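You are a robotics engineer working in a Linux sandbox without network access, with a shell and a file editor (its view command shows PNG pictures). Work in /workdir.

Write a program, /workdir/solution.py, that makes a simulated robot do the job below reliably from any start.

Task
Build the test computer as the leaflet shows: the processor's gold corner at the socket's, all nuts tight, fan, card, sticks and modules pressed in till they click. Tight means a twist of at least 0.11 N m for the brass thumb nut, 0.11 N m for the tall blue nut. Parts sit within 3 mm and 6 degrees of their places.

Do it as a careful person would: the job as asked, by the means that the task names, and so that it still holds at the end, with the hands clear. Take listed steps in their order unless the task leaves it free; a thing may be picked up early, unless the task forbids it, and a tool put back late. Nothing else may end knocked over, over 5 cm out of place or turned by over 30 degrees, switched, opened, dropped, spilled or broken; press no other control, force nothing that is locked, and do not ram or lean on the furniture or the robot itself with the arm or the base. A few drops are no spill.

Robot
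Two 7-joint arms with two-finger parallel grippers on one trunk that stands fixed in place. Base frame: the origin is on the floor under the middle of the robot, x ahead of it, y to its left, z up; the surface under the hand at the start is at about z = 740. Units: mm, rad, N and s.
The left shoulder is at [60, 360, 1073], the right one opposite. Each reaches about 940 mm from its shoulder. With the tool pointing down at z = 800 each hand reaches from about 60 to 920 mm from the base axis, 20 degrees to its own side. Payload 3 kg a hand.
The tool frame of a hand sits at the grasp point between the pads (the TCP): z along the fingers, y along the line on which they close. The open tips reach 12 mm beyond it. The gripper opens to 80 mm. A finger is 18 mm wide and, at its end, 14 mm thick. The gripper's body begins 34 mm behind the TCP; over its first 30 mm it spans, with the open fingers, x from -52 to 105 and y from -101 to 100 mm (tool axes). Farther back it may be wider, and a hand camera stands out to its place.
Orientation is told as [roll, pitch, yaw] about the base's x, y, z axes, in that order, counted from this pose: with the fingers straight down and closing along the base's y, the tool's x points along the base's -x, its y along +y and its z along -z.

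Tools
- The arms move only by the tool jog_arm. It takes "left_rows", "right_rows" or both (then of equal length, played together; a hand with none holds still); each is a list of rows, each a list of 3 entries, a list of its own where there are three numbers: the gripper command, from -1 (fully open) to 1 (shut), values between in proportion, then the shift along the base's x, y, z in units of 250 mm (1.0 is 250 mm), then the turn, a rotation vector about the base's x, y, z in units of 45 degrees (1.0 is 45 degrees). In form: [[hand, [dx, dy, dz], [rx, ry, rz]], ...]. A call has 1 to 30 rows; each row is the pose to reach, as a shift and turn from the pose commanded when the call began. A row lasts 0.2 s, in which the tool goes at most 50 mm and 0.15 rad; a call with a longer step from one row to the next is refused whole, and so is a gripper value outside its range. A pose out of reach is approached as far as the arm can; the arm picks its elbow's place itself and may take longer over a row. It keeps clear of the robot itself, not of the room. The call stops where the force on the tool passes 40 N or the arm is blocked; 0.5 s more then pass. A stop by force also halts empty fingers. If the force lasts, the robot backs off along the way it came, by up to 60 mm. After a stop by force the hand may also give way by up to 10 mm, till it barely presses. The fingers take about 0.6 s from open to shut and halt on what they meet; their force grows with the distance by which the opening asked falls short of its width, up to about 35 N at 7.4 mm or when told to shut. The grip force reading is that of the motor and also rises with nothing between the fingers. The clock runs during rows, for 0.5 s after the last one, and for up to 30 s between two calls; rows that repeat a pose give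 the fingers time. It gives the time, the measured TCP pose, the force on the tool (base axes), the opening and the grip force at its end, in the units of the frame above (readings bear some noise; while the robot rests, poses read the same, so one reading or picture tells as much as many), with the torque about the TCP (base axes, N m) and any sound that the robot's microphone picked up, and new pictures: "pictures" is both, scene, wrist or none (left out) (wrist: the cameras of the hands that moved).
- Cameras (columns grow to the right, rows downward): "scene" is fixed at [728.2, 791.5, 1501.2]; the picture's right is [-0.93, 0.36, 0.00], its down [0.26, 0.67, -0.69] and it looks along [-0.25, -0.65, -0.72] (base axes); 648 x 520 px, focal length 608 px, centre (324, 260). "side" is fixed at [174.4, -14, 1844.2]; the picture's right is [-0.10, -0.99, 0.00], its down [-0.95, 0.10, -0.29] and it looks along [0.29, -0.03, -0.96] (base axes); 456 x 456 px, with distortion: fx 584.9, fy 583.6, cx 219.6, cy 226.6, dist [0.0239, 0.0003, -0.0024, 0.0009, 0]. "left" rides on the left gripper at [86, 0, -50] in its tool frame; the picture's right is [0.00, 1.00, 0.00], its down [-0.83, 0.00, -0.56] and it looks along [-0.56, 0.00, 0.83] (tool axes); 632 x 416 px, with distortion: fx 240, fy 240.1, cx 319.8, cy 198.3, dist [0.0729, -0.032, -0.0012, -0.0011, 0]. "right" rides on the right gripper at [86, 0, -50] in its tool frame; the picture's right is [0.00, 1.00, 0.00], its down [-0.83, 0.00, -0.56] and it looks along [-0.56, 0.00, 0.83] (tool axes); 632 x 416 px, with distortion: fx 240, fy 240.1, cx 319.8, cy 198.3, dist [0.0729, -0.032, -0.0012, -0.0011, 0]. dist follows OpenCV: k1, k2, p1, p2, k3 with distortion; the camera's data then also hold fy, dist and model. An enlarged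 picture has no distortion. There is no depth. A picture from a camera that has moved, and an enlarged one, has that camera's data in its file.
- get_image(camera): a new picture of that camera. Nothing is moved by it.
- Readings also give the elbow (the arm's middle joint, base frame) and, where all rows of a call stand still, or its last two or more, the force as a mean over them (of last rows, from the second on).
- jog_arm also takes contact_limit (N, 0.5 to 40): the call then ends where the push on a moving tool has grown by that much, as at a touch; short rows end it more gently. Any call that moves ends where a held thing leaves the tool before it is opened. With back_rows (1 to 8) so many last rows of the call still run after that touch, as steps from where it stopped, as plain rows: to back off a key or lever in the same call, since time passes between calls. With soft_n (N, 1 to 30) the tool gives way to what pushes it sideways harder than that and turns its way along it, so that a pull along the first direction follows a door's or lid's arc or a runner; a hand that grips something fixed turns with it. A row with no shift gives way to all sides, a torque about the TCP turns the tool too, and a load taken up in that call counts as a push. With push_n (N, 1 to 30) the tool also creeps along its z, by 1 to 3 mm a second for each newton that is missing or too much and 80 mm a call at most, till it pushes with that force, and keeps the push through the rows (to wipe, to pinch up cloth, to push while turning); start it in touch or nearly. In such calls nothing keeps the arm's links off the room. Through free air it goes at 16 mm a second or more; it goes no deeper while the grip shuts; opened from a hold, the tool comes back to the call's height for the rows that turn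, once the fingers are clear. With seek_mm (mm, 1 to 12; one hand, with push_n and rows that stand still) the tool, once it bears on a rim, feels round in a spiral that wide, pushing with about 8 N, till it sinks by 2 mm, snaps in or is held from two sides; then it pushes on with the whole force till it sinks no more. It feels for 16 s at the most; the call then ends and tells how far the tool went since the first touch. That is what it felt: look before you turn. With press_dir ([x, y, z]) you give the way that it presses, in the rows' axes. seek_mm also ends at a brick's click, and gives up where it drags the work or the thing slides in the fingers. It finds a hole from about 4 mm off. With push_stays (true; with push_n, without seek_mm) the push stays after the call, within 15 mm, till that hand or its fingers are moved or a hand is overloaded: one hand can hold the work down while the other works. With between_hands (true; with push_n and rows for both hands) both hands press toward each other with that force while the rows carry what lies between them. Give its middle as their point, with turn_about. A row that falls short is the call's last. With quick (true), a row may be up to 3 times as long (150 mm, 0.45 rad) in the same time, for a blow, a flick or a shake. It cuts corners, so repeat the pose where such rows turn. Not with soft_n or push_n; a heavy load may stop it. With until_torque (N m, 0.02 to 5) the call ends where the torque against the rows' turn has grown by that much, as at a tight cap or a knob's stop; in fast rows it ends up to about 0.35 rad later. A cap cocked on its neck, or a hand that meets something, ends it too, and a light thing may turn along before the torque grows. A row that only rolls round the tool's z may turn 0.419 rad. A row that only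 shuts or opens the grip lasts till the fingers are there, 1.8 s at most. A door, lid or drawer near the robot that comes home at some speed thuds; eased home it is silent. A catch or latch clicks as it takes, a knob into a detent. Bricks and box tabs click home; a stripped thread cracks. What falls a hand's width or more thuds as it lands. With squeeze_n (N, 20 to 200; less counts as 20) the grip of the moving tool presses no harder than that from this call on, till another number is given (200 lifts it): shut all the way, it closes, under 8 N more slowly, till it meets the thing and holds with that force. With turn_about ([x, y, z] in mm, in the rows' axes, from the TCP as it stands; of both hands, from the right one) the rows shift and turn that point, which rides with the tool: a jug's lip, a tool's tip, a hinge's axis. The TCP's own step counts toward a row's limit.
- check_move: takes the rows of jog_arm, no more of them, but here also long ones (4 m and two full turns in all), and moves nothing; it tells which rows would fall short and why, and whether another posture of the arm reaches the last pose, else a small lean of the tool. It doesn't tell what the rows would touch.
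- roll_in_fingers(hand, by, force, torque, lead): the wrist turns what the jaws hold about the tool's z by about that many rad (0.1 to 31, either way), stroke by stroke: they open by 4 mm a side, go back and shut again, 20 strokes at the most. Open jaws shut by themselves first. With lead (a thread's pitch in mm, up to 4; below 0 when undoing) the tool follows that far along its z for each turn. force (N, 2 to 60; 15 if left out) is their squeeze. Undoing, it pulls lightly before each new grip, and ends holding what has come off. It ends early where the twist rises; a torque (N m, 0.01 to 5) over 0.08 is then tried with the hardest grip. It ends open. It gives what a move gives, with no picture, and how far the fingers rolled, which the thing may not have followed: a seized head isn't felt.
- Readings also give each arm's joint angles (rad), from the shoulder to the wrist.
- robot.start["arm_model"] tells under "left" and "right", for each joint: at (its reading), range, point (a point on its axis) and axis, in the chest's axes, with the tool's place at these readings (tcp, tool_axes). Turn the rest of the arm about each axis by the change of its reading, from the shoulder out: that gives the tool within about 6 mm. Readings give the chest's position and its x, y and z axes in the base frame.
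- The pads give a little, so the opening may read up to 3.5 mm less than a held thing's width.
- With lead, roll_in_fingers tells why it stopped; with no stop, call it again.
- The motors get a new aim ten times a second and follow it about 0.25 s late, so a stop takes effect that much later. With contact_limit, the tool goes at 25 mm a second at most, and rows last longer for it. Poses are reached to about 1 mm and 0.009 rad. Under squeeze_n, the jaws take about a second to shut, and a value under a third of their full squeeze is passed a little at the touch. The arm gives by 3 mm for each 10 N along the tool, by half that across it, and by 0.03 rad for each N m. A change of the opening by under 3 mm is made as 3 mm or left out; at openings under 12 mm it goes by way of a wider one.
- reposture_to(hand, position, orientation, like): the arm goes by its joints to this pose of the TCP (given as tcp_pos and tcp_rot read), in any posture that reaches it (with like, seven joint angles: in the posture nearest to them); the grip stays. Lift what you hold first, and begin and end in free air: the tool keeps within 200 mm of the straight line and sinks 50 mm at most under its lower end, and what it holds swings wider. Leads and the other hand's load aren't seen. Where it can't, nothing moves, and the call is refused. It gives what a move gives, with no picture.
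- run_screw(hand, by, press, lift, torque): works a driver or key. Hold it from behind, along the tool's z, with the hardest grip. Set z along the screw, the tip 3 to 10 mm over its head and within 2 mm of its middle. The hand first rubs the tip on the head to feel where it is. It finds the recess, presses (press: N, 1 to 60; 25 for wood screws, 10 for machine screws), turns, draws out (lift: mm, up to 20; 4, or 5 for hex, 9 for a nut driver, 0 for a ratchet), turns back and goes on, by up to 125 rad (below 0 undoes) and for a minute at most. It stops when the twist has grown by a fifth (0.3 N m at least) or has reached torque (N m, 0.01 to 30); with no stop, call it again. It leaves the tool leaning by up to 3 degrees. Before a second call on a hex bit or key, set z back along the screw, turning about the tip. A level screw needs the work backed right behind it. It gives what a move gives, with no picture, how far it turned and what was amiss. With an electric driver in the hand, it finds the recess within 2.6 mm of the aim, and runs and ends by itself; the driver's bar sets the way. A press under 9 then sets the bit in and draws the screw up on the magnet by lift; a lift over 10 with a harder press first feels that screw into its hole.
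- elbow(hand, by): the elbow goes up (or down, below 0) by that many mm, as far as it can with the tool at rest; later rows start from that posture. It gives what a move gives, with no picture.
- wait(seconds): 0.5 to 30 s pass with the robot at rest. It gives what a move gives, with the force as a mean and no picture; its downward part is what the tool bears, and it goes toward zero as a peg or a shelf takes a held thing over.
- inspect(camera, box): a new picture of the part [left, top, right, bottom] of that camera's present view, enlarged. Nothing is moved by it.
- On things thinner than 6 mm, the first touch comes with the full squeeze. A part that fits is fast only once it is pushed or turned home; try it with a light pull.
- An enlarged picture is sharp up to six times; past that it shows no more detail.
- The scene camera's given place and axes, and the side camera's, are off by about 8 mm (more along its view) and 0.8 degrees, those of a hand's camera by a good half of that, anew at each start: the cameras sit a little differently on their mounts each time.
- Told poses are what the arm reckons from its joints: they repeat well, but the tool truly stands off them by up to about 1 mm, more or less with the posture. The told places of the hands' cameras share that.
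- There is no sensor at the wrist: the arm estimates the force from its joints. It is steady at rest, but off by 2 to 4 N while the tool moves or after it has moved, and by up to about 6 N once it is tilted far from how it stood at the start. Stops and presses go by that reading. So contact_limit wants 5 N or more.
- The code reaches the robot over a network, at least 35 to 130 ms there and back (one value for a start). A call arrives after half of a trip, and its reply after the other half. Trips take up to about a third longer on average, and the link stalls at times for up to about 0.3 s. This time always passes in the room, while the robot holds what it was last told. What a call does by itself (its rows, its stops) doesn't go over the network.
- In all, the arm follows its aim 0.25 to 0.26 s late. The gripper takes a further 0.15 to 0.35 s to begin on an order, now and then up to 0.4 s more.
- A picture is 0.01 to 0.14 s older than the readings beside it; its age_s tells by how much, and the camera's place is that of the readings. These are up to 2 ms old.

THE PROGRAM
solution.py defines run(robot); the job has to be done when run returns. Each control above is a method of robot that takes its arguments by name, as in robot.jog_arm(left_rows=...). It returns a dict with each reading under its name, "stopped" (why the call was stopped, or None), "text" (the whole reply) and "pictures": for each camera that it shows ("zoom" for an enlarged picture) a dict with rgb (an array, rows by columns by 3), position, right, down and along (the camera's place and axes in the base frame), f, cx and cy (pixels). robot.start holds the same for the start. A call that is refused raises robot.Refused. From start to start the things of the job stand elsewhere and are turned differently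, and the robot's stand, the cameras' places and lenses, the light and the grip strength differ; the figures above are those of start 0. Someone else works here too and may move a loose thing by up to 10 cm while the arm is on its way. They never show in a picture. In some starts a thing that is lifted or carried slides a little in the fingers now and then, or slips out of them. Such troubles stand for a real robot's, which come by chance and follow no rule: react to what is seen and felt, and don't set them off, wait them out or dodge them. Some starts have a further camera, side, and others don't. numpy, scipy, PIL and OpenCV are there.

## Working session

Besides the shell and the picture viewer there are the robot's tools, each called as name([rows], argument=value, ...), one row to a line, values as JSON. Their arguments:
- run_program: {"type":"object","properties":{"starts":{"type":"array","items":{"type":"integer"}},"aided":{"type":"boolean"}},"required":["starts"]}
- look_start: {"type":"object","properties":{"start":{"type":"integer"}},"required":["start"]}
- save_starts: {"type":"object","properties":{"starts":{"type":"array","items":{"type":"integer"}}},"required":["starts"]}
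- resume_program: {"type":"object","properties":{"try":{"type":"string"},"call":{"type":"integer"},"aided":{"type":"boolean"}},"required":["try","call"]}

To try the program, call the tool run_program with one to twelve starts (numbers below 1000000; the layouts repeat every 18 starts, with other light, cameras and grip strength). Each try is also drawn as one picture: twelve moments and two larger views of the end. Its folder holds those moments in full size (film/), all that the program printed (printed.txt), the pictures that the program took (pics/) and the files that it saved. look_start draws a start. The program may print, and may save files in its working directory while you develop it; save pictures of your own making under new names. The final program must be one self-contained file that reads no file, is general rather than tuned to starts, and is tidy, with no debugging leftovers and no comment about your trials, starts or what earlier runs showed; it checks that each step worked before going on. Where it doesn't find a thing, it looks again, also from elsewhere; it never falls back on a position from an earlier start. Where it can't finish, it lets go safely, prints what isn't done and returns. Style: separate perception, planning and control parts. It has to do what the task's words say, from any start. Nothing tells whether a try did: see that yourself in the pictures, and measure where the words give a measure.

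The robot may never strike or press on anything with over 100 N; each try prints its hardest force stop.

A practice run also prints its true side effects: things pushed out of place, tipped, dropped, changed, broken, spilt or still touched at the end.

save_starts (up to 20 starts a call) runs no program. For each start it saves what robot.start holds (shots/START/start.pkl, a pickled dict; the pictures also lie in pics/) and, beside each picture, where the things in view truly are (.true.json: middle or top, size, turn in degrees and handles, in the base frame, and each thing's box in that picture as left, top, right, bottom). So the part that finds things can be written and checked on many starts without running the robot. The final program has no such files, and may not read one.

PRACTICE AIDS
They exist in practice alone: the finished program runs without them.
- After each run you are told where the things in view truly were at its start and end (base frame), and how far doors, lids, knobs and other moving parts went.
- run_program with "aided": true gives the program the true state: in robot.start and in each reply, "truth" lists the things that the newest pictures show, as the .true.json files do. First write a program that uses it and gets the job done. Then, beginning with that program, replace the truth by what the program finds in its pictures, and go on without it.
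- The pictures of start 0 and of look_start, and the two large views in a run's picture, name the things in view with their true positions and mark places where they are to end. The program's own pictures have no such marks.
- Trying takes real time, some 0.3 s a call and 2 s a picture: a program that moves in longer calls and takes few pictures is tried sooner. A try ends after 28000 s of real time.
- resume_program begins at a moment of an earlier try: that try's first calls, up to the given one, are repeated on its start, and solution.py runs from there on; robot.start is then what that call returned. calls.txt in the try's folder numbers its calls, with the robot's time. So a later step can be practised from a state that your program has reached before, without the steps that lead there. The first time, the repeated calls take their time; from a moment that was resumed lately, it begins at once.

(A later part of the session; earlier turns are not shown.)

View /workdir/v/a.png

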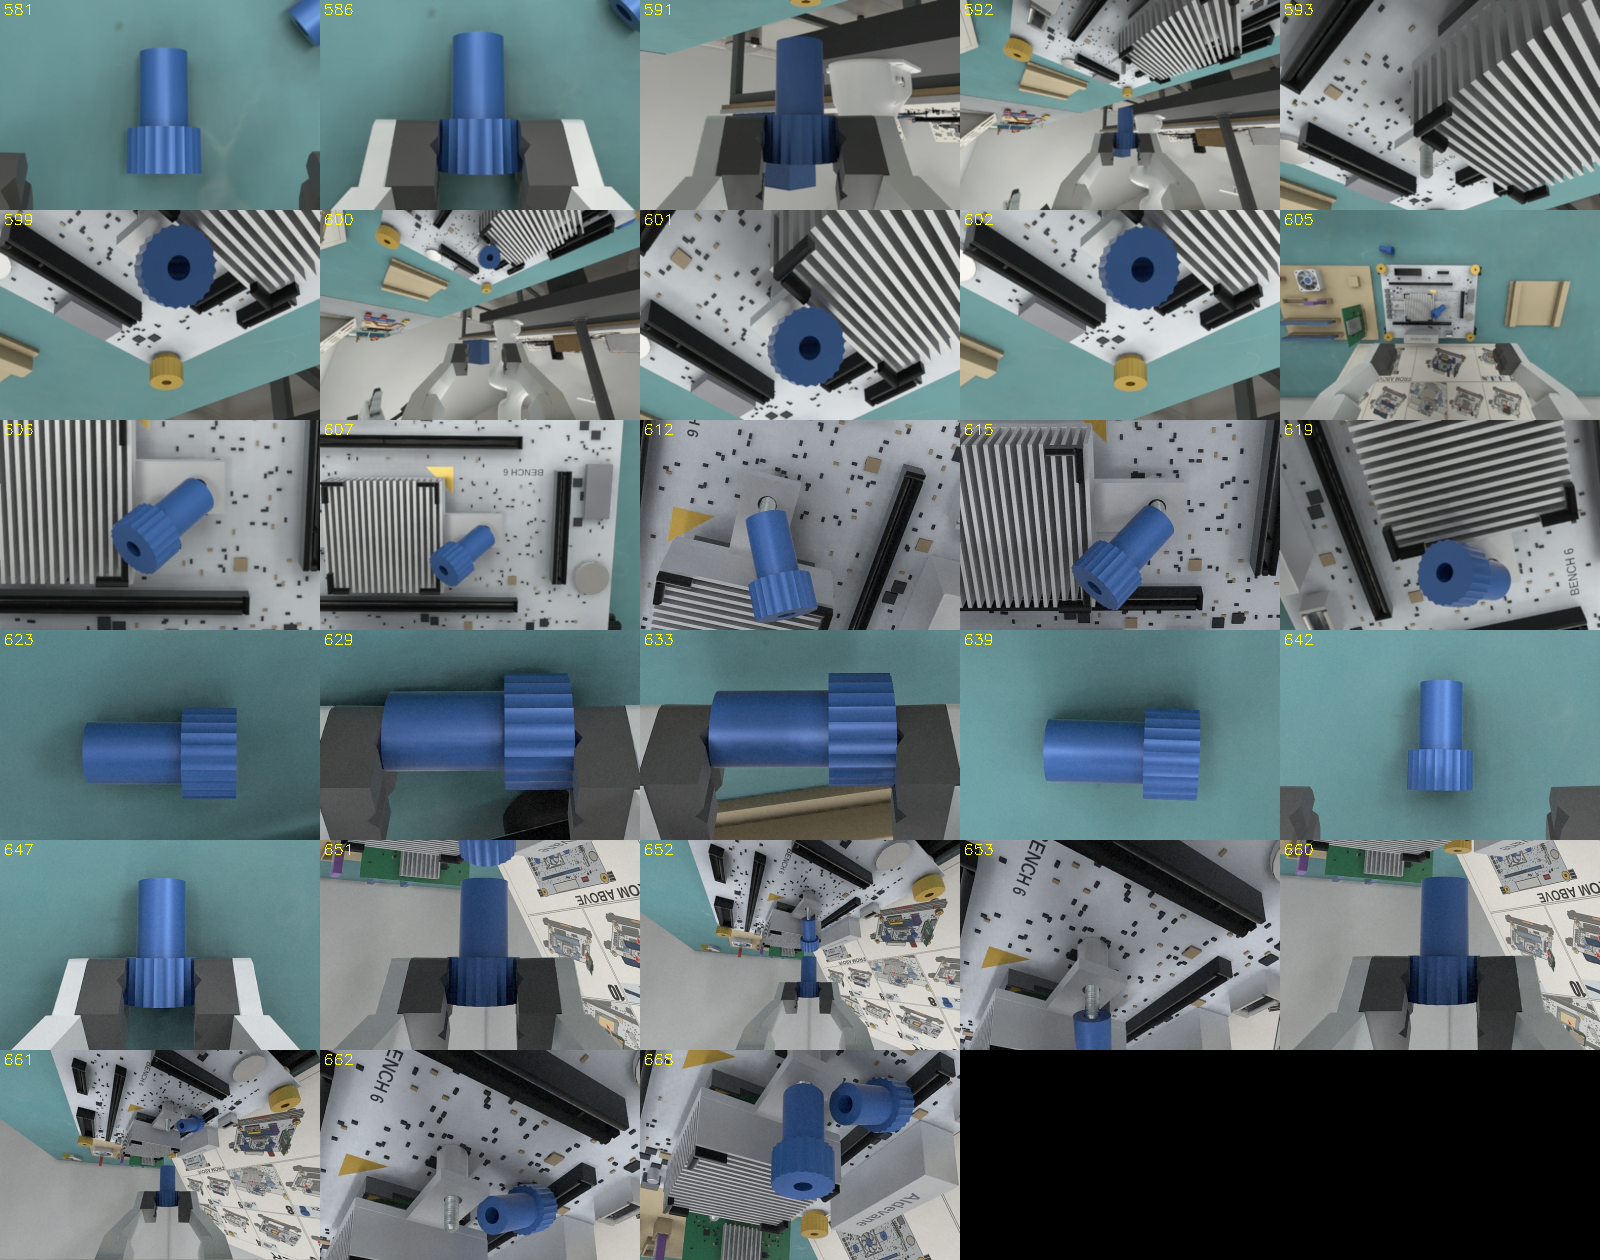

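View /workdir/v/b.png

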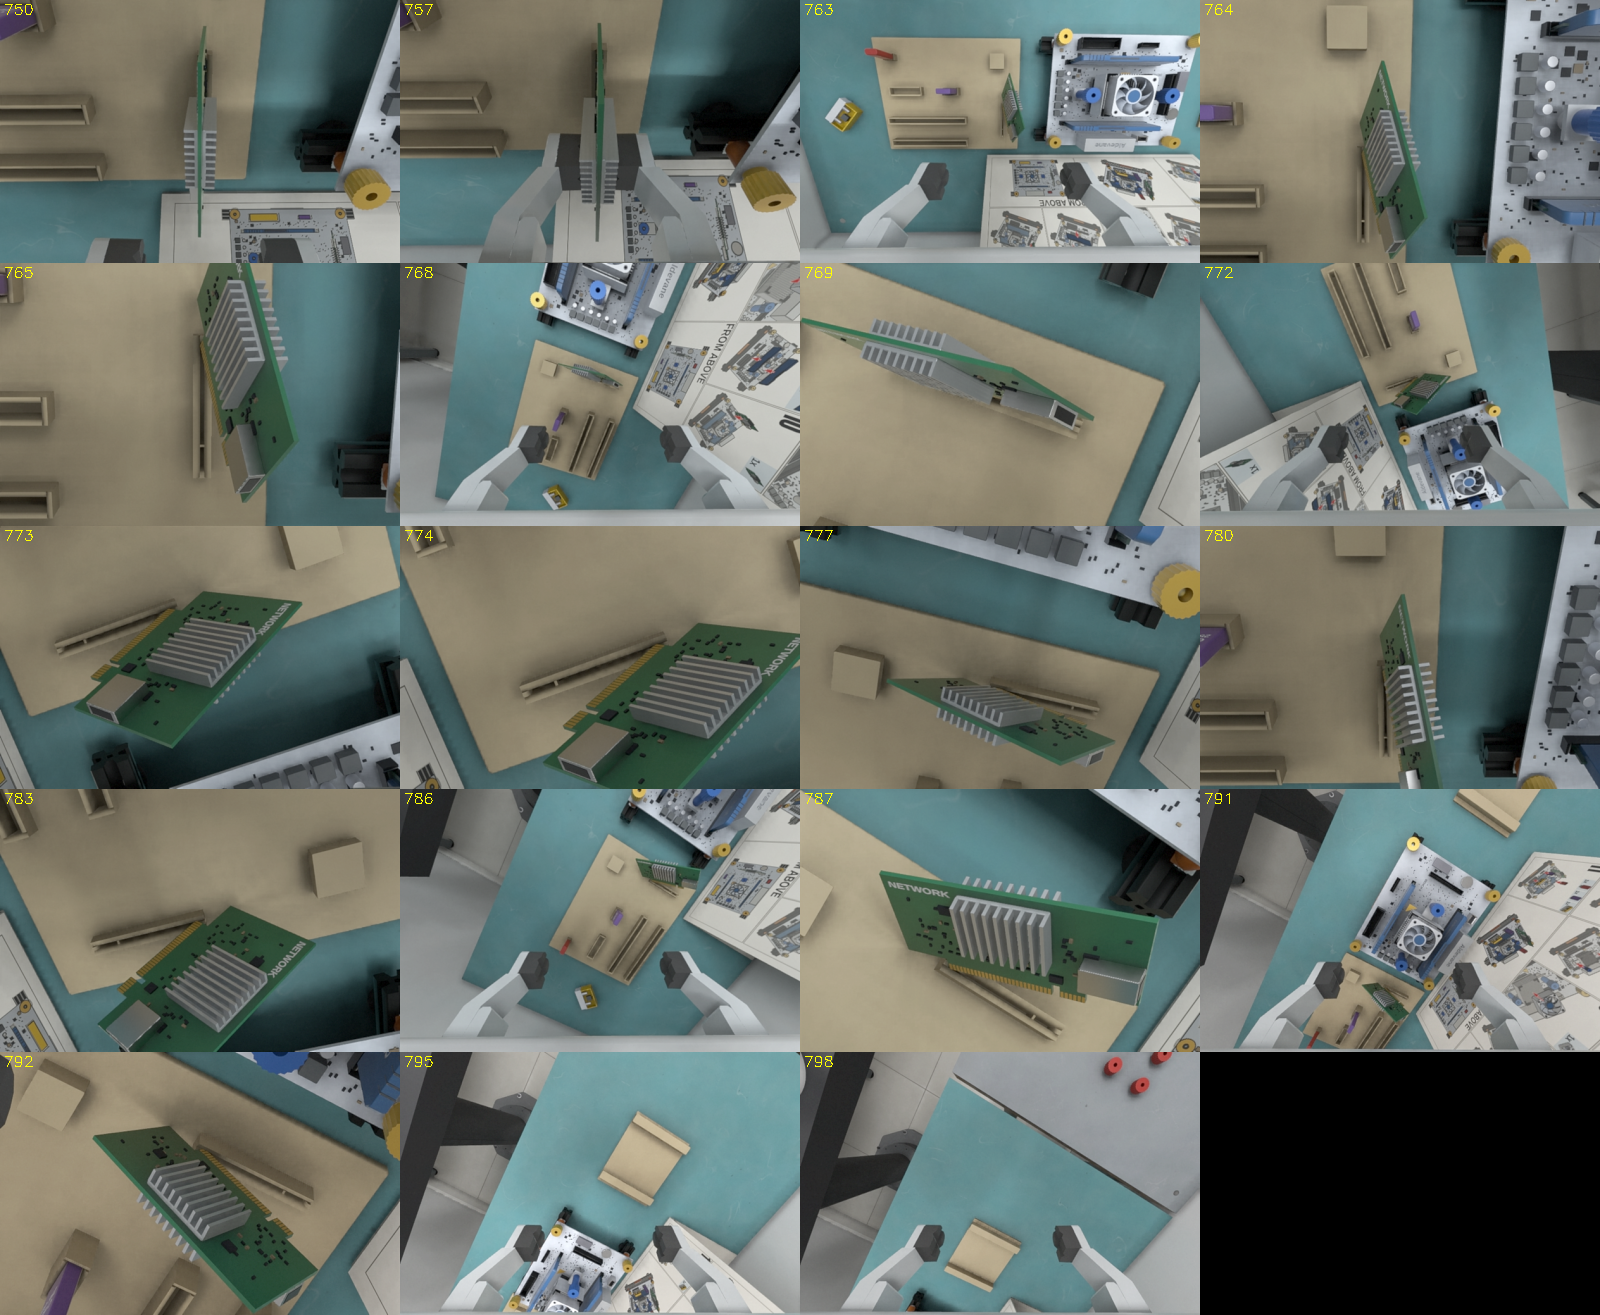

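```bash
cd /workdir; sed -n 1,330p src/44_plan.py
```

```text
# ---------------------------------------------------------------------------
# Planning: holds, transfers, routes and viewpoints
# ---------------------------------------------------------------------------

MOST_LEAN = 52.0
LOOK_BACK = 65.0
EASY = 24.0
DRAGS = 45.0, 90.0, 135.0
ELBOW_ROOM = 115.0
OFF_THE_EDGE = 220.0
HANDS_APART, FINGERS_APART = 14.0, 6.0
LAYING_TOOLS = np.array([turn(x=roll) @ tool_pose((0, 0, 0), 0, pitch) for roll in (0, -9, 9, -18, 18)
                         for pitch in range(-24, 49 - abs(roll), 4)])

Stance = namedtuple('Stance', 'cost side tool part', defaults=(None, None, None))
Transfer = namedtuple('Transfer', 'cost thing hold pick put place handover', defaults=(None,) * 6)
Handover = namedtuple('Handover', 'cost hold part', defaults=(None, None))
Sweep = namedtuple('Sweep', 'cost side hold first last', defaults=(None,) * 4)
Passage = namedtuple('Passage', 'stops posture onward', defaults=(None, ()))
NO_STANCE, NO_TRANSFER = Stance(np.inf), Transfer(np.inf)


def cheapest(options, default):
    return min(options, key=lambda option: option.cost, default=default)


def lean_of(tools):
    return np.degrees(np.arccos(np.clip(-tools[..., 2, 2], -1, 1)))


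def lean_cost(tools, most=MOST_LEAN):
    return np.where(lean_of(tools) <= most, (lean_of(tools) / 15) ** 2, np.inf)[()]


class Hold:
    """A way to hold a part: tool is the tool's pose in the part's axes."""

    def __init__(self, kind, pinch, tool, cost):
        self.kind, self.pinch, self.tool, self.cost = kind, pinch, tool, cost
        self.opening, self.release = (min(OPEN, pinch.width + play) for play in pinch.plays)

    @property
    def fingers(self):
        return finger_skin(self.pinch.width, max(self.opening, self.release))

    @functools.cache
    def clears(self, other):
        """Whether two hands can have this hold and another on one part."""
        return all(solid.distance(carry(inverse(other.tool) @ self.tool, points[::3])).min() > room
                   for points, solids, room in ((self.fingers, finger_solids(other.opening), FINGERS_APART),
                                                (body_skin(), HAND_BODY + finger_solids(other.opening), HANDS_APART))
                   for solid in solids)

    def fits(self):
        """Whether the hand keeps off the rest of the part."""
        skin = carry(inverse(self.tool), self.kind.skin)
        return (all(solid.distance(skin).min() > 4 for solid in HAND_BODY)
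                and all(solid.distance(skin).min() > 0 for solid in finger_solids(self.opening)))


@functools.cache
def holds_of(kind):
    holds = []
    for rank, pinch in enumerate(kind.pinches):
        offsets = [(0.0, short) for short in np.linspace(0, pinch.slack, 1 + int(np.ceil(pinch.slack / 1.5)))]
        offsets += [(aside, pinch.slack) for aside in (-5.5, -3, 3, 5.5) if pinch.slack > 7]
        for sign, pitch in itertools.product((1, -1), range(-180, 180, 4)):
            across = turn(x=90 * sign) if pinch.axis[2] else turn(z=heading(sign * pinch.axis) - 90)
            tool = shift(*pinch.spot) @ across @ tool_pose((0, 0, 0), 0, pitch)
            if pinch.pointing is None or angle_between(tool[:3, 2], pinch.pointing) < 7:
                holds += [Hold(kind, pinch, tool @ shift(aside, 0, -short),
                               min(rank, 1) + pinch.risk + 0.2 * short + 0.7 * abs(aside)) for aside, short in offsets]
    return holds, np.array([hold.tool for hold in holds]), np.array([hold.cost for hold in holds])


def holds_for(kind, *poses, most_lean=MOST_LEAN):
    """The holds that serve a part in all of these poses, with their costs, the best first."""
    holds, tools, costs = holds_of(kind)
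    costs = costs + sum(lean_cost(pose @ tools, most_lean) for pose in poses)
    return [(costs[index], holds[index]) for index in np.argsort(costs, kind='stable') if costs[index] < np.inf]


def alike(kind, pose):
    """The poses that a part could just as well be said to have."""
    if abs(pose[2, 2]) > 0.9:
        return [pose @ turn(z=yaw) for yaw in kind.turns]
    return [pose, pose @ shift(z=SPACER_HEIGHT) @ turn(x=180)] if kind is SPACER else [pose]


def rough_holds(thing):
    """Yields holds from above on a part as it lies, whichever way that is."""
    kind, to_part = thing.kind, inverse(thing.pose)
    square = heading(min(thing.pose[:3, :3].T, key=lambda axis: abs(axis[2])))
    for yaw, along in itertools.product(range(0, 180, 10), (0, -1, 1) + (-1.9, 1.9) * int(kind.radius > 50)):
        frame = shift(*thing.middle) @ turn(z=square + yaw)
        skin = carry(inverse(frame) @ thing.pose, kind.skin)
        x = along * max(5.0, 0.45 * skin[:, 0].max())
        between, *beside = (skin[np.abs(skin[:, 0] - x - aside) < 10] for aside in (0, -4, 4))
        low, high = between.min(0), between.max(0)
        flanks = [between[np.abs(between[:, 1] - y) < 1.5] for y in (low[1], high[1])]
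        offsets = np.max([flank.min(0) for flank in flanks], 0) - np.min([flank.max(0) for flank in flanks], 0)
        skew = np.maximum(offsets, 0) @ (1, 0, 0.6)
        wedge = np.ptp([np.ptp(strip[:, 1]) if len(strip) else 0 for strip in beside])
        enough = min(flank[:, 2].max() for flank in flanks) - 2.5
        shallowest = max(low[2] + 1, enough)
        risk = 2 * abs(along) + skew + 2.5 * wedge + 8 * (shallowest - enough)
        spot = frame @ shift(x, (low[1] + high[1]) / 2, shallowest + FINGER_TIP)
        pinch = Pinch((to_part @ spot)[:3, 3], round(high[1] - low[1]), (to_part @ frame)[:3, 1], 0, (8, 14))
        depths = (6, 4, 2, 0) if pinch.width < OPEN - 8 else ()
        for deeper, half, pitch in itertools.product(depths, (0, 180), range(-45, 46, 15)):
            tool = tool_pose((0, 0, 0), half, pitch)
            corner = min(carry(tool, [(-9, 0, FINGER_TIP), (9, 0, FINGER_TIP)]), key=lambda point: point[2])
            tool = shift(-corner[0] * min(1, abs(pitch) / 45), 0, -FINGER_TIP - deeper - corner[2]) @ tool
            cost = pinch.width / 10 + risk + (6 - deeper) * (0.4 + abs(pitch) / 15)
            yield Hold(kind, pinch, to_part @ spot @ tool, cost)


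def righting(hold):
    """The cost and the pose in which to lay down a held part: as nearly upright as may be, a keyed one flat."""
    kind, poses = hold.kind, LAYING_TOOLS @ inverse(hold.tool)
    ups = np.array([rest[2, :3] for rest in (kind.rests[1:] if kind in KEYED else kind.rests[:1])])
    agreement = poses[:, 2, :3] @ ups.T
    agreement = np.abs(agreement) if kind in KEYED else agreement
    costs = lean_cost(LAYING_TOOLS) + np.degrees(np.arccos(np.clip(agreement.max(1), -1, 1))) / 2.5
    return costs.min(), placed(poses[costs.argmin()], (0, 0, 0)) @ shift(*-kind.middle)


def backed(tool, distance):
    """The tool drawn up by a distance, along the faces of its pads."""
    return shift(*distance * unit(UP - tool[2, 1] * tool[:3, 1])) @ tool


def lookout(tool):
    """From where the hand's camera has a good view of what the tool is to reach."""
    return shift(z=LOOK_BACK) @ tool


class Setting:
    """The bench without the parts to be moved, and with any places filled: where could a hand stand?"""

    def __init__(self, planner, without, filled):
        self.planner, self.scene, self.arms = planner, planner.scene, planner.arms
        parts = [(thing.kind, thing.pose) for thing in self.scene.things if thing not in without]
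        parts += [(place.kind, self.scene.pose_of(place)) for place in filled]
        solids = [solid.moved(pose) for kind, pose in parts for solid in kind.bodies]
        self.relief = Relief(self.scene.corner, solids, planner.fixed.heights)
        self.stances = {}

    def tool_cost(self, side, tool, fingers, limit=np.inf):
        """What speaks against a pose, its lean apart; not worked out beyond the limit."""
        arm = self.arms[side]
        if not arm.may_reach(tool):
            return np.inf
        cost = (arm.twist(tool) / 110) ** 2 + (max(0.0, -arm.sign * tool[1, 3] - 60) / 70) ** 2
        cost += self.planner.shunning(side, tool)
        for term in (lambda: self.relief.crowding(tool, fingers), lambda: self.planner.strain(side, tool)):
            cost = cost + term() if cost < limit else np.inf
        return cost

    def stance(self, side, hold, poses):
        """The best way for a hand to have this hold on a part in one of these poses."""
        key = side, hold, poses[0].tobytes()
        if key not in self.stances:
            arm, best = self.arms[side], NO_STANCE
            for pose in sorted(poses, key=lambda pose: abs(arm.twist(pose @ hold.tool))):
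                tool = pose @ hold.tool
                cost = self.tool_cost(side, tool, hold.fingers, best.cost)
                if cost < best.cost and self.planner.strain(side, lookout(tool)) < np.inf:
                    best = Stance(cost, side, tool, pose)
            self.stances[key] = best
        return self.stances[key]

    def transfer(self, thing, start, goal, place=None, limit=np.inf):
        """The best way to take a part at one pose and to let it go at another."""
        starts, goals = alike(thing.kind, start), alike(thing.kind, goal)
        best = Transfer(limit)
        for (cost, hold), side in itertools.product(holds_for(thing.kind, start, goal), self.arms):
            cost += 0.5 * (side != self.planner.busy_side)
            if cost < best.cost and hold.fits:
                put = self.stance(side, hold, goals)
                pick = self.stance(side, hold, starts) if cost + put.cost < best.cost else NO_STANCE
                if cost + pick.cost + put.cost < best.cost:
                    best = Transfer(cost + pick.cost + put.cost, thing, hold, pick, put, place)
        return best if best.thing else NO_TRANSFER

    def sides_for(self, kind, pose, *others, limit=np.inf):
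        """The hands that could have a part in this pose, with a hold that would serve other poses too."""
        poses, holds = alike(kind, pose), holds_for(kind, pose, *others)
        return [side for side in self.arms if any(
            hold.fits and cost + self.stance(side, hold, poses).cost < limit for cost, hold in holds if cost < limit)]

    def gaps(self):
        """For each cell, the distance to the nearest that is not known to be bare bench."""
        bare = np.zeros(self.relief.heights.shape, np.uint8)
        bare[self.relief.cells(self.scene.spots[self.scene.seen])] = 1
        bare = cv2.dilate(bare, np.ones((17, 17), np.uint8)) & (self.relief.heights < TABLE + 0.5)
        return cv2.distanceTransform(bare, cv2.DIST_L2, 5)

    def board_rest_poses(self, board):
        """Yields the other poses that the mainboard could take on its rest, without covering a known part."""
        others = np.array([thing.middle for thing in self.scene.things if thing is not board])
        for x, y, yaw in itertools.product((-36, -18, 0, 18, 36), (-40, 0, 40), range(0, 360, 90)):
            pose = self.scene.tray @ ON_BOARD_REST @ shift(x, y) @ turn(z=yaw)
            differs = length((pose - board.pose)[:2, 3]) > 20 or abs(pose[:3, 0] @ board.pose[:3, 0]) < 0.8
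            if (differs and self.relief.headroom(carry(pose, BOARD.skin), 4) > -0.5
                    and BOARD.bodies[0].distance(carry(inverse(pose), others) * (1, 1, 0)).min() > 14):
                yield pose

    def free_poses(self, thing, wish, rests):
        """Yields poses on the bare bench that a part could take, the best first.

        wish gives a spot's cost; rests are the ways to lie there, each with a cost.
        What can roll is kept away from the bench's open front edge.
        """
        kind, spots = thing.kind, self.scene.spots[self.scene.seen]
        brinks = np.maximum(0.0, OFF_THE_EDGE + self.scene.tray[0, 3] + BENCH_X[0] - spots[:, 0]) / 25
        wishes = [wish(spot) for spot in spots] + brinks * kind.round
        options = [(4 + wish(pose[:3, 3]), pose) for pose in self.board_rest_poses(thing)] if kind is BOARD else []
        for change, rest in rests:
            for yaw in range(0, 360 // len(kind.turns) if abs(rest[2, 2]) > 0.999 else 360, 30):
                pose = turn(z=yaw) @ rest
                outline = carry(pose, kind.skin[::len(kind.skin) // 500 + 1])
                gaps = self.gaps[self.relief.cells(spots[:, None] + outline)].min(1)
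                options += [(change + max(0.0, 60 - gap) / 8 + cost, shift(*spot[:2], TABLE) @ pose)
                            for spot, gap, cost in zip(spots, gaps, wishes) if gap > 6]
        chosen = {}
        for _, pose in sorted(options, key=leading):
            near = chosen.setdefault(pose[:3, :3].tobytes(), [])
            if all(length(other - pose[:2, 3]) > 50 for other in near):
                near.append(pose[:2, 3])
                yield pose

    def laying(self, thing, side, hold):
        """Where a hand can lay down what it holds, if may be so that either hand can take it again."""
        def wish(spot):
            return length(spot - thing.middle) / 200 + sum(
                max(0.0, length(spot[:2] - arm.points[0, :2]) - 660) / 20 for arm in self.arms.values())

        kind, best = thing.kind, NO_STANCE
        rest = kind.resting(righting(hold)[1])
        rest = shift(z=max(0.0, 1 - carry(rest @ hold.tool, hold.fingers)[:, 2].min())) @ rest
        for rank, pose in enumerate(itertools.islice(self.free_poses(thing, wish, [(0, rest)]), 120)):
            stance = self.stance(side, hold, alike(kind, pose) if pose[2, 2] > 0.999 else [pose])
            cost = stance.cost + 0.05 * rank
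            if cost < best.cost:
                cost += (20, 4, 0)[len(self.sides_for(kind, self.scene.settled(kind, pose), limit=EASY / 2))]
            best = cheapest([best, stance._replace(cost=cost)], best)
        return best

    def salvage(self, thing):
        """A transfer that takes a part out of a cramped or askew pose by any hold, to a free spot."""
        overturned = thing.kind in SQUAT and thing.pose[2, 2] < -0.3
        options = [(hold.cost + lean_cost(thing.pose @ hold.tool), hold) for hold in rough_holds(thing)]
        options = [(cost if overturned else cost + righting(hold)[0], hold) for cost, hold in options
                   if self.relief.headroom(carry(thing.pose @ hold.tool, hold.fingers), 1) > 0.5]
        best, layings = NO_TRANSFER, 0
        for (cost, hold), side in itertools.product(sorted(options, key=leading), self.arms):
            pick = self.stance(side, hold, [thing.pose]) if cost + 3 < best.cost and layings < 6 else NO_STANCE
            if cost + pick.cost + 3 < best.cost and hold.fits:
                begun, layings = Transfer(cost + pick.cost, thing, hold, pick), layings + 1
                best = cheapest([best, self.turned_over(begun) if overturned else self.laid(begun, side, hold)], best)
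        return best

    def laid(self, transfer, side, hold):
        """A transfer that is begun, ended on a free spot by the hand with this hold."""
        put = self.laying(transfer.thing, side, hold)
        return transfer._replace(cost=transfer.cost + put.cost, put=put)

    def turned_over(self, transfer):
        """A transfer that is begun, ended by the other hand, which takes the part from its top."""
        giving, side = transfer.hold, transfer.pick.side
        holds = sorted(rough_holds(Thing(giving.kind, np.eye(4))), key=lambda hold: hold.cost + lean_cost(hold.tool))
        takings = itertools.islice((hold for hold in holds if hold.fits and giving.clears(hold)), 8)
        handover = min((self.meeting(side, giving, hold) for hold in takings),
                       key=lambda option: option.cost + option.hold.cost, default=None)
        if handover is None:
            return NO_TRANSFER
        passed = transfer._replace(cost=transfer.cost + handover.cost, handover=handover)
        return self.laid(passed, next(other for other in self.arms if other != side), handover.hold)

    def takings(self, kind, pose):
        """The costs, holds and stances with which either hand could have a part, leaning but little."""
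        found = {}
        for (cost, hold), side in itertools.product(holds_for(kind, pose, most_lean=33), self.arms):
            shallow = length(hold.tool[:3, 3] - hold.pinch.spot) > 0.7 * hold.pinch.slack
            key = side, hold.pinch, hold.tool[:3, :3].tobytes(), shallow
            if key not in found and hold.fits:
                stance = self.stance(side, hold, [pose])
                if stance.side:
                    found[key] = cost + stance.cost, hold, stance
        return list(found.values())

    def meeting(self, side, giving, taking):
        """The best pose in the air for a part that passes from the hand on this side to the other."""
        ways = np.array([giving.tool[:3, 2], taking.tool[:3, 2]])
        left, cameras = self.arms[side].sign * unit(ways[1] - ways[0]), giving.tool[:3, 0] + taking.tool[:3, 0]
        ahead = unit(np.cross(left, -ways.sum(0) if ways[0] @ ways[1] > -0.9 else cameras))
        level = np.eye(4)
        level[:3, :3] = ahead, left, np.cross(ahead, left)
        options, y = [], self.scene.tray[1, 3] + 330
        for x, yaw, roll in itertools.product((460, 560), (0, -25, 25), (0, -12, 12)):
            part = shift(x, y, TABLE + 240) @ turn(z=yaw) @ turn(x=roll) @ level @ shift(*-giving.kind.middle)
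            costs = [self.tool_cost(each, part @ hold.tool, hold.fingers)
                     for each in self.arms for hold in [giving if each == side else taking]]
            options.append(Handover(sum(costs) + (abs(yaw) + abs(roll)) / 20, taking, part))
        return cheapest(options, None)

    def passing(self, thing, start, goal, place):
        """A transfer in which one hand takes a part as it lies and the other one brings it to its goal."""
        pairs = itertools.product(self.takings(thing.kind, start), self.takings(thing.kind, goal))
        best = NO_TRANSFER
        for (cost, giving, pick), (more, taking, put) in sorted(pairs, key=lambda pair: pair[0][0] + pair[1][0]):
            across = -0.85 < giving.tool[:3, 2] @ taking.tool[:3, 2] < 0.5
            if cost + more + 6 < best.cost and pick.side != put.side and across and giving.clears(taking):
                handover = self.meeting(pick.side, giving, taking)
                if cost + more + handover.cost < best.cost:
                    best = Transfer(cost + more + handover.cost, thing, giving, pick, put, place, handover)
        return best

    def conveyance(self, thing, start, goal, place=None, limit=np.inf):
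        """The best transfer by one hand; a keyed part that has fallen over is rather stood up with both."""
        passing = self.passing(thing, start, goal, place) if thing.kind in KEYED and start[2, 2] < 0.9 else NO_TRANSFER
        return passing if passing.cost < limit else self.transfer(thing, start, goal, place, limit)

    def detour(self, thing, goal, wish, later=None):
        """A transfer to a free spot from which the part can go on to its goal, if it has one.

        later is the setting in which it will go on, where that is not this one.
```

```bash
cd /workdir; sed -n 330,581p src/44_plan.py; ls dev; cat runs/050_start276/pics/777_zoom.json; sed -n 1,30p runs/050_start276/calls.txt | awk '{printf "%s:%s:%s ", $1,$2,$4}'
```

```text
        later is the setting in which it will go on, where that is not this one.
        """
        kind, later = thing.kind, later or self
        takers = self.sides_for(kind, thing.pose)
        givers = takers if goal is None else later.sides_for(kind, goal, thing.pose) or later.sides_for(kind, goal)

        def cost_of(spot):
            return wish(spot) + sum(min(max(0.0, length(spot[:2] - self.arms[side].points[0, :2]) - 620) / 15
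                                        for side in sides) for sides in (takers, givers))

        rests = [(0 if rest[2, 2] > 0.9 else 1 + angle_between(rest[2, :3], thing.pose[2, :3]) / 10, rest)
                 for rest in kind.rests if abs(rest[2, 2]) < 0.9 or kind not in KEYED]
        found, tries = [], bool(takers and givers) * (60 if kind in KEYED else 600)
        for rank, pose in enumerate(itertools.islice(later.free_poses(thing, cost_of, rests), tries)):
            limit = cheapest(found, NO_TRANSFER).cost - 0.03 * rank
            second = Transfer(0.0) if goal is None else later.conveyance(thing, pose, goal, limit=limit)
            first = self.transfer(thing, thing.pose, pose, limit=limit - second.cost) if second.cost < limit else second
            if first.thing:
                found.append(first._replace(cost=first.cost + second.cost + 0.03 * rank))
            if found and 0.03 * rank > 0.1 * found[-1].cost:
                break
        return cheapest(found, NO_TRANSFER)

    def dragging(self, thing):
        """A transfer without a hold: shut fingers bear on a part and draw it to where there is more room."""
        skin, fingers = carry(thing.pose, thing.kind.skin), finger_skin(0.0)
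        tops = Relief(self.scene.corner, moved(thing.kind.bodies, thing.pose))

        def hindrance(way):
            scraping = sum(self.relief.hemming(skin + gone * unit(way), 0) for gone in np.arange(length(way), 1, -15))
            hemming = sum(self.relief.hemming(skin + way, margin) for margin in (11, 30))
            return 10 * scraping + hemming + length(way) / 90

        ways = [turn(z=yaw)[:3, 0] * drag for yaw in range(0, 360, 5) for drag in DRAGS]
        ways = sorted(((hindrance(way), way) for way in ways), key=leading)[:40]
        best = NO_TRANSFER
        for (cost, way), side, yaw, pitch in itertools.product(ways, self.arms, range(0, 360, 30), (0, 20)):
            tool = tool_pose(thing.middle + 60 * UP, yaw, pitch) @ shift(z=-FINGER_TIP)
            tool = shift(z=-tops.headroom(carry(tool, fingers), 0)) @ tool
            cost += lean_cost(tool)
            poses = [shift(*share * way) @ tool for share in np.linspace(0, 1, 4)]
            for pose in poses:
                cost += self.tool_cost(side, shift(z=2) @ pose, fingers) / 2 if cost < best.cost else np.inf
            if cost < best.cost:
                best = Transfer(cost, thing, None, Stance(0, side, poses[0]), Stance(0, side, poses[-1]))
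        return best

    def sweep(self, nut):
        """The widest turn that a hand can give a nut on its stud, in yaws of the tool."""
        seat, best = shift(*self.scene.pose_of(nut.place)[:3, 3] - UP), Sweep(np.inf)
        for (base, hold), (side, arm) in itertools.product(holds_for(nut.kind, seat), self.arms.items()):
            base += lean_of(hold.tool) / 2 + (side != self.planner.busy_side)
            centred = abs(carry(inverse(hold.tool), hold.pinch.spot)[0]) < 1
            if base + 5 < best.cost and centred and hold.tool[1, 1] > 0.5 and lean_of(hold.tool) < 17:
                yaws = heading(arm.wrist(seat @ hold.tool)) - 45 * arm.sign + np.arange(150, -151, -10)
                costs = [self.tool_cost(side, seat @ turn(z=yaw) @ hold.tool, hold.fingers) for yaw in yaws]
                for first, last in itertools.combinations(range(len(yaws)), 2):
                    span = yaws[first] - yaws[last]
                    cost = base + max(costs[first:last + 1]) + 900 / span
                    if 35 < span < 185 and cost < best.cost:
                        best = Sweep(cost, side, hold, yaws[first], yaws[last])
        return best

    def best_tool(self, options, fingers):
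        """The best of some poses, each with a cost of its own, for either hand."""
        best = NO_STANCE
        for (cost, tool), side in itertools.product(sorted(options, key=lambda option: option[0]), self.arms):
            cost += 0.5 * (side != self.planner.busy_side)
            cost += self.tool_cost(side, tool, fingers, best.cost - cost)
            best = Stance(cost, side, tool) if cost < best.cost else best
        return best

    def crowning(self, thing):
        """How shut fingers can bear on a part in its place."""
        spot, yaw = thing.kind.crown
        seat = self.scene.pose_of(thing.place)
        tools = [seat @ tool_pose(spot, yaw + half, pitch) @ shift(z=-FINGER_TIP)
                 for half in (0, 180) for pitch in range(-20, 21, 5)]
        return self.best_tool([(lean_cost(tool), tool) for tool in tools], finger_skin(0.0))

    def vantage(self, target, distance, yaw=0.0, pitch=22.0):
        """From where a hand's camera looks at a point, as nearly as may be with this yaw and pitch."""
        options = []
        for swing, tip, farther in itertools.product(range(-180, 180, 30), (-30, -20, -10, 0, 10), (0, 60)):
            camera = tool_pose((0, 0, 0), yaw + swing, pitch + tip) @ CAMERA_MOUNT
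            tool = tool_pose(target - (distance + farther) * camera[:3, 2] - camera[:3, 3], yaw + swing, pitch + tip)
            options.append((abs(swing) / 12 + abs(tip) / 4 + farther / 8, tool))
        return self.best_tool(options, finger_skin(OPEN))

    def route(self, side, start, end, points):
        """The stops of a move: up as far as the points on the tool need it, across and down.

        It may bend away from the leaflet and the walls.
        """
        routes, (x, y) = [], self.scene.tray[:2, 3]
        for rear, right in itertools.product((np.inf, x - 30), (-np.inf, y - 60)):
            bends = [placed(pose, (min(pose[0, 3], rear), max(pose[1, 3], right), pose[2, 3]))
                     for pose in (start, end) if pose[0, 3] > rear or pose[1, 3] < right]
            if bends or not routes:
                routes.append(self.route_through(side, [start, *bends, end], points))
        return min(routes, key=lambda route: route[0])[1]

    def route_through(self, side, corners, points):
        """The cost and the stops of a route that passes over these poses."""
        start, end = corners[0], corners[-1]
        poses = [start] + [pose for leg in zip(corners, corners[1:]) for pose in self.arms[side].way(*leg, 15)]
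        shapes = [carry(pose, points) for pose in poses]
        floor = TABLE + 70 * (length((end - start)[:2, 3]) > 120)
        level = max(pose[2, 3] + max(18 - self.relief.headroom(shape, 11), floor - shape[:, 2].min())
                    for pose, shape in zip(poses, shapes))
        rooms = [self.relief.wall_room(shape) for shape in shapes]
        squeeze = max(0.0, min(25, rooms[0], rooms[-1]) - min(rooms))
        stops = [at_height(pose, max(level, pose[2, 3])) for pose in corners]
        stops = stops[:1] * 2 * int(level > start[2, 3]) + stops[1:] + [stops[-1], end] * int(level > end[2, 3])
        return level + 30 * len(corners) + 30 * squeeze, [start] + stops

    def passage(self, side, joints, start, end, points, loaded):
        """A route. Where the arm would fare badly on it, or its posture has drifted, it leads to a
        roomy spot first, where the arm takes a fresh posture, and onward from there."""
        arm, rate = self.arms[side], functools.partial(self.planner.roughness, side)
        stops, posture = self.route(side, start, end, points), arm.posture(end)
        roughness, ending = rate(joints, stops)
        drifted = abs(ending[2]) > abs(posture[2]) + (1.2 if loaded else 0.6)
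        near = length((end - start)[:2, 3]) < 40 and length(turn_between(start, end)) < 15
        if near or (roughness < 1 and not drifted):
            return Passage(stops)
        hub = min(self.scene.tray[0, 3] - 30, 600), -30 + 130 * arm.sign, 1010
        inward = [self.route(side, start, placed(pose, hub), points) for pose in (arm.levelled(start), start)]
        inward = min(inward, key=lambda stops: max(0.9, rate(joints, stops)[0]))
        onward = [self.route(side, placed(pose, hub), end, points) for pose in (arm.levelled(end), end)]
        postures = [arm.posture(onward[0][0]), rate(posture, onward[1][::-1])[1]]
        rates = [max(0.9, rate(*option)[0]) for option in zip(postures, onward)]
        if max(rate(joints, inward)[0], min(rates)) > max(1.0, roughness):
            return Passage(stops)
        return Passage(inward, postures[np.argmin(rates)], onward[np.argmin(rates)])


class Planner:
    """Chooses the next transfer, and remembers the poses that did not work out."""

    def __init__(self, scene, arms):
        self.scene, self.arms = scene, arms
        self.fixed = Relief(scene.corner, scene.fixtures)
        self.busy_side = 'right'
        self.shunned = []

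    def setting(self, *without, filled=()):
        return Setting(self, without, filled)

    def elbow_cost(self, elbow_y):
        room = elbow_y - self.scene.tray[1, 3] - BENCH_Y[0]
        return max(0.0, 170 - room) / 10 if room > ELBOW_ROOM else np.inf

    def strain(self, side, tool):
        cost, elbow_y = self.arms[side].strain(tool)
        return cost + self.elbow_cost(elbow_y)

    def roughness(self, side, joints, stops):
        """How badly the arm would fare on a move, where below 1 is well; and its joints at the end."""
        arm = self.arms[side]
        track = arm.follow(joints, stops)
        frames = [arm.forward(joints) for joints in track]
        spare = arm.spare(track).min(0)
        faults = [(0.45 - spare[[0, 1, 2, 4]].min()) / 0.1, (0.3 - spare.min()) / 0.12,
                  np.abs(np.diff(track, axis=0)).max() / 0.35, length((frames[-1][0] - stops[-1])[:3, 3]) / 3,
                  min(self.elbow_cost(min(frame[1][3, 1] for frame in frames)) / 4.5, 9.0)]
        return max(faults), track[-1]

    def shunning(self, side, tool):
        return 6.0 * sum(side == other.side and length((tool - other.tool)[:3, 3]) < 15
                         and np.abs(tool - other.tool)[:3, :3].max() < 0.3 for other in self.shunned)

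    def goal(self, place):
        """The pose in which a part may be let go at the latest."""
        return shift(z=place.inside - 2) @ self.scene.pose_of(place)

    def transfers(self, places):
        """Yields what could be done next for these places, the most direct first; not each is a transfer."""
        place = max(places, key=self.remoteness)
        if place is BOARD_PLACE:
            yield self.forestalling()
        for on_build in (True, False):
            things = [thing for thing in self.scene.loose(place.kind) if self.scene.on_build(thing) == on_build]
            yield self.delivery(place, things)
            for thing in sorted(things, key=lambda thing: not thing.fallen):
                yield from self.freeings(thing)

    def freeings(self, thing):
        """Yields what could be done about a part that cannot go to its place from where it lies."""
        setting = self.setting(thing)
        if thing.fallen:
            dragging = setting.dragging(thing)
            yield cheapest([setting.salvage(thing), dragging._replace(cost=dragging.cost + 40)], None)
        yield self.clearing(thing)
        if not thing.fallen and thing.kind is not BOARD:
            yield setting.salvage(thing)

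    def remoteness(self, place):
        return min(length(self.goal(place)[:3, 3] - arm.points[0]) for arm in self.arms.values())

    def delivery(self, place, things):
        """The transfer of one of some parts to a place, or else one that leads up to it."""
        goal, best = self.goal(place), NO_TRANSFER
        settings = {thing: self.setting(thing) for thing in things}
        for thing, setting in settings.items():
            best = cheapest([best, setting.conveyance(thing, thing.pose, goal, place, best.cost)], best)
        for thing, setting in settings.items() if best.cost > 36 else ():
            relay = setting.detour(
                thing, goal, lambda spot: (length(spot - thing.middle) + length(spot - goal[:3, 3])) / 200)
            best = cheapest([best, relay._replace(cost=relay.cost + 14)], best)
        return best

    def forestalling(self):
        """A transfer that moves a part which the growing build would put out of reach."""
        for number, places in enumerate(STEPS):
            filled = [place for earlier in STEPS[:number] for place in earlier if not self.scene.at(place)]
            for thing in self.scene.loose(places[0].kind) if BOARD_PLACE in filled else ():
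                later = self.setting(thing, *self.scene.of(BOARD), filled=filled)
                if not later.sides_for(thing.kind, thing.pose, limit=EASY):
                    now = self.setting(thing)
                    transfer = now.detour(thing, self.goal(places[0]), lambda spot: length(spot - thing.middle) / 200,
                                          self.setting(thing, filled=filled))
                    if transfer.thing and transfer.pick.cost < EASY / 2:
                        return transfer
        return NO_TRANSFER

    def clearing(self, thing):
        """A transfer that takes a neighbour out of the way to a part."""
        others = [other for other in self.scene.loose() if other is not thing
                  and length(other.middle - thing.middle) < 125 + other.kind.radius]
        others.sort(key=lambda other: (not self.setting(thing, other).sides_for(thing.kind, thing.pose),
                                       length(other.middle - thing.middle) - other.kind.radius))
        transfers = (self.removal(other, thing.middle) for other in others
                     if other.kind not in KEYED or abs(other.pose[2, 2]) < 0.9)
        return next((transfer for transfer in transfers if transfer.thing), NO_TRANSFER)

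    def uncovering(self, board):
        """A transfer that shifts the mainboard off as many as may be of the spots not yet seen."""
        setting = self.setting(board)
        for pose in sorted(setting.board_rest_poses(board), key=lambda pose: len(self.scene.covered(pose, 12))):
            transfer = setting.transfer(board, board.pose, pose, limit=EASY / 2)
            if transfer.thing and len(self.scene.covered(pose)) < len(self.scene.covered(board.pose)):
                return transfer
        return self.removal(board, self.scene.covered(board.pose).mean(0))

    def removal(self, thing, avoided):
        """A transfer that takes a part well away from a point."""
        clear = 150 + thing.kind.radius
        return self.setting(thing).detour(
            thing, None, lambda spot: max(0.0, clear - length(spot - avoided)) / 12 + length(spot - thing.middle) / 200)


ba.py
base0.py
board0.pkl
build.sh
c0.py
cal.py
cal0.pkl
cfg.json
e1.py
e10.py
e11.py
e12.py
e2.py
e20.py
e21.py
e3.py
e30.py
e4.py
e5.py
e6.py
e7.py
e8.py
e9.py
eA.py
eT.py
eU.py
ends.py
ev.sh
f0.py
hook.py
ids.py
k0.py
lay.py
lg.sh
lib.py
lint.py
m.py
m1.py
m2.py
mont.py
mounts.pkl
nutcalls.py
pl.sh
proofs.py
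s1.py
s2.py
s3.py
s4.py
scene0.pkl
scene1.pkl
scene10.pkl
scene11.pkl
scene12.pkl
scene13.pkl
scene14.pkl
scene15.pkl
scene16.pkl
scene17.pkl
scene2.pkl
scene3.pkl
scene4.pkl
scene5.pkl
scene6.pkl
scene7.pkl
scene8.pkl
scene9.pkl
seeks.py
sh.py
slides.py
solution_037.py
solution_042.py
solution_050.py
sub.py
t1.py
t10.py
t11.py
t12.py
t13.py
t14.py
t15.py
t16.py
t2.py
t20.py
t21.py
t22.py
t23.py
t3.py
t4.py
t5.py
t6.py
t7.py
t8.py
t9.py
tilts.py
watch.sh
x0.py
{"position": [575.9, -139.1, 952.1], "right": [0.9659, 0.259, 0.0016], "down": [0.2278, -0.8521, 0.4713], "along": [0.1234, -0.4548, -0.882], "f": 665.4, "cx": 329.5, "cy": 252.6, "age_s": 0.034}1:1.6:jog_arm 2:4.2:jog_arm 3:5.3:wait 4:5.4:inspect 5:7.6:jog_arm 6:8.8:wait 7:8.8:inspect 8:8.9:inspect 9:10.3:jog_arm 10:12.3:jog_arm 11:13.5:wait 12:13.6:inspect 13:15.5:jog_arm 14:16.7:wait 15:16.8:inspect 16:16.9:inspect 17:18.5:jog_arm 18:19.6:wait 19:19.7:inspect 20:19.8:inspect 21:20.9:jog_arm 22:22.1:wait 23:22.1:inspect 24:24.3:jog_arm 25:25.5:wait 26:25.6:inspect 27:28.6:jog_arm 28:31.4:jog_arm 29:32.5:wait 30:32.6:inspect 
```

```bash
cd /workdir; cat src/32_camera.py; sed -n 1,93p src/50_hand.py; sed -n 124,166p src/50_hand.py; ls runs/050_start276/pics | grep png | sort -n | head -30 | tr '\n' ' '; cat dev/eT.py | head -40
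```

```text
# How a camera may sit off its mount, in its own axes; the likeliest first.
MOUNT_OFFSETS = sorted(itertools.product((0, -6, 6), (0, -6, 6), range(-24, 25, 8)),
                       key=lambda offset: length(np.multiply(offset, (2, 2, 1))))


def fit_fingers(sights):
    """The score and pose of the fingers, as seen by a camera that is taken to sit right on its mount."""
    fits = []
    for offset in MOUNT_OFFSETS:
        pose, _ = fit_shape(sights, shift(*CAMERA_MOUNT[:3, :3] @ offset), (8, 6, 8, 0, 0, 0), rounds=2)
        pose, _ = fit_shape(sights, pose, (1.5, 1.5, 1.5, 1, 1, 1))
        pose, score = fit_shape(sights, pose, (1, 1, 1, 1, 1, 1), rounds=2)
        fits.append((score, pose))
        if score > 0.7:
            break
    return max(fits, key=leading)


def fit_camera(sights):
    """The camera's pose on the hand and its white balance, from views of the grey fingers."""
    score, pose = fit_fingers(sights)
    greys = []
    for view, seams in sights:
        spots = [seam.middle + (0, 2.4 * np.sign(seam.middle[1]), 0) for seam in seams[2:4]]
        pixels = view.project(carry(pose, spots))
        greys += list(read(cv2.blur(view.rgb, (7, 7)), pixels[None])[0][view.inside(pixels, 5)])
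    grey = np.mean(greys, 0) if greys else np.ones(3)
    return inverse(pose) @ CAMERA_MOUNT, grey.mean() / grey, score


# ---------------------------------------------------------------------------
# Control: one hand and its camera
# ---------------------------------------------------------------------------

# How far the arm gives under a downward push, in mm for each N, and the share of that by which it skids outward.
GIVE, SKID = 0.5, 0.18


class Link:
    """The connection to the robot, with its newest readings and a count of the clicks it has heard."""

    def __init__(self, robot):
        self.robot = robot
        self.readings = dict(robot.start)
        self.clicks = 0

    def call(self, control, **arguments):
        try:
            reply = getattr(self.robot, control)(**arguments)
        except self.robot.Refused as refusal:
            raise Trouble(f'{control} was refused: {refusal}') from refusal
        self.readings.update(reply)
        sounds = [line for line in reply['text'].split('\n') if 'heard' in line]
        self.clicks += any('snap' in sound or 'click' in sound for sound in sounds)
        return reply


class Hand:
    """Moves one hand, works its fingers and takes its pictures."""

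    def __init__(self, link, side):
        self.link, self.side = link, side
        self.arm = Arm(link.robot.start, side)
        self.opening = OPEN
        self.aim = self.pose
        self.swaying = False
        self.mount = CAMERA_MOUNT
        self.balance = np.ones(3)
        self.lens = link.robot.start['pictures'].get(side) or link.call('get_image', camera=side)['pictures'][side]

    def reading(self, name):
        return np.array(self.link.readings[f'{self.side}_{name}'], float)

    @property
    def pose(self):
        pose = shift(*self.reading('tcp_pos'))
        pose[:3, :3] = Rotation.from_euler('xyz', self.reading('tcp_rot')).as_matrix()
        return pose @ DOWNWARD

    @property
    def position(self):
        return self.reading('tcp_pos')

    @property
    def width(self):
        return float(self.reading('grip_width'))

    @property
    def joints(self):
        return self.reading('joint angles')

    def jog(self, poses, openings=None, trim=0.0, **options):
        """Pass through these poses in one call, and keep track of what the arm now aims at.

        trim is the share of the miss at the end that later moves make up for.
        """
        openings = openings or [self.opening] * len(poses)
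        self.opening, self.swaying = openings[-1], True
        rows = [[float(1 - opening / 40), ((pose[:3, 3] - self.aim[:3, 3]) / 250).tolist(),
                 (turn_between(self.aim, pose) / 45).tolist()] for pose, opening in zip(poses, openings)]
        reply = self.link.call('jog_arm', **{f'{self.side}_rows': rows}, pictures='none', **options)
        wanted, miss = poses[-1], self.position - poses[-1][:3, 3]
        yielded = reply['stopped'] or {'push_n', 'soft_n'} & set(options)
        if yielded or (trim and length(miss) > 3):
            self.aim = self.pose
        else:
            self.aim = placed(turn(*trim * turn_between(wanted, self.pose)) @ wanted, wanted[:3, 3] + trim * miss)
        return reply

    def go(self, *targets, step=40.0, **options):
        """Move straight from one target to the next; gives the last reply."""
        stops = [self.aim, *targets]
        poses = [pose for start, end in zip(stops, stops[1:]) for pose in self.arm.way(start, end, step)]
        while True:
            reply = self.jog(poses[:28], trim=0.25, **options)
            if reply['stopped'] or len(poses) <= 28:
                return reply
            poses = self.arm.way(self.aim, poses[28], step) + poses[29:]

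    def push_way(self, force):
        """The way to aim a push that is to act straight down."""
        return unit(-UP - SKID * (force > 15) * unit((self.position - self.arm.points[0]) * (1, 1, 0)))

        return self.jog([self.aim] * 3, **options)

    def settle(self):
        if self.swaying:
            self.link.call('wait', seconds=0.6)
            self.swaying = False

    def snap(self, points=None):
        """A picture enlarged about these points, or else the camera's whole view."""
        self.settle()
        rows, columns = self.lens['rgb'].shape[:2]
        frame = np.array([0, 0, columns, rows])
        if points is not None:
            pixels = View(self.lens, self.pose @ self.mount).project(points)
            low, high = np.clip(pixels.min(0), 0, frame[2:]), np.clip(pixels.max(0), 0, frame[2:])
            half = frame[2:] / 2 * np.clip(((high - low) / frame[2:]).max(), 1 / 6, 1)
            middle = np.clip((low + high) / 2, half, frame[2:] - half)
            frame = np.r_[middle - half, middle + half]
        reply = self.link.call('inspect', camera=self.side, box=[int(round(value)) for value in frame])
        return reply['pictures']['zoom']

    def view(self, points=None, load=None):
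        """A view in the base frame; load is what the hand holds, as solids and their pose in the tool."""
        self.settle()
        blockers = [(finger_solids(self.width) + HAND_BODY[:1], self.pose)]
        if load:
            blockers.append((load[0], self.pose @ load[1]))
        return View(self.snap(points), self.pose @ self.mount, self.balance, blockers)

    def calibrate(self):
        """Find where the camera sits on the hand, from pictures of the fingers."""
        sights = []
        for opening, sides in ((14, (0,)), (OPEN, (-1, 1))):
            self.set_fingers(opening)
            self.settle()
            for side in sides:
                middle = np.array([0, side * (self.width / 2 + 10), -4])
                picture = self.snap(carry(self.pose, middle + [(0, -42, 0), (0, 42, 0)]))
                sights.append((View(picture, CAMERA_MOUNT), finger_seams(self.width)))
        self.mount, self.balance, score = fit_camera(sights)
        return score


000_left.png 000_right.png 000_scene.png 000_side.png 005_zoom.png 008_zoom.png 009_zoom.png 014_zoom.png 018_zoom.png 019_zoom.png 022_zoom.png 023_zoom.png 027_zoom.png 030_zoom.png 035_zoom.png 036_zoom.png 038_zoom.png 039_zoom.png 040_zoom.png 041_zoom.png 042_zoom.png 043_zoom.png 044_zoom.png 045_zoom.png 046_zoom.png 047_zoom.png 048_zoom.png 049_zoom.png 050_zoom.png 051_zoom.png 
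def run(robot):
    import glob
    first=_pk.load(open(sorted(glob.glob('/workdir/runs/041_start250/states/*.pkl'))[0],'rb'))
    full=_pk.load(open('/workdir/shots/%d/start.pkl'%_CFG['start'],'rb'))
    robot.start={**{k:full[k] for k in('arm_model','chest position')},**robot.start,'pictures':full['pictures']}
    link=Link(robot); hands={s:Hand(link,s) for s in('left','right')}
    for h in hands.values():
        if h.position[2]<950: h.go(at_height(h.aim,950))
    scene=get_ready(hands); job=Job(link,hands,scene)
    def truth(name): return [q for q in link.readings['truth'] if name in q['name']]
    x,y,yaw=_CFG['board']
    base=shift(x,y,TABLE)@turn(z=yaw+90)
    for place in [FRAME_PLACE]+[p for ps in STEPS[:_CFG['steps']] for p in ps]:
        t=Thing(place.kind,base@place.pose); t.place,t.done=place,True; scene.things.append(t)
    job.search()
    for nut in [t for t in scene.things if t.place and t.place.fixing=='screw']:
        def show(tag):
            for q in link.readings['truth']:
                if length(np.array(q['centre'])-nut.middle)<6: print(tag,q)
        job.handling.look_around(job.handling.look_at(nut.middle,200)); show('before')
        nut.done=False
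        try: job.handling.screw_home(nut)
        except Trouble as e: print('trouble',e)
        show('after ')
```

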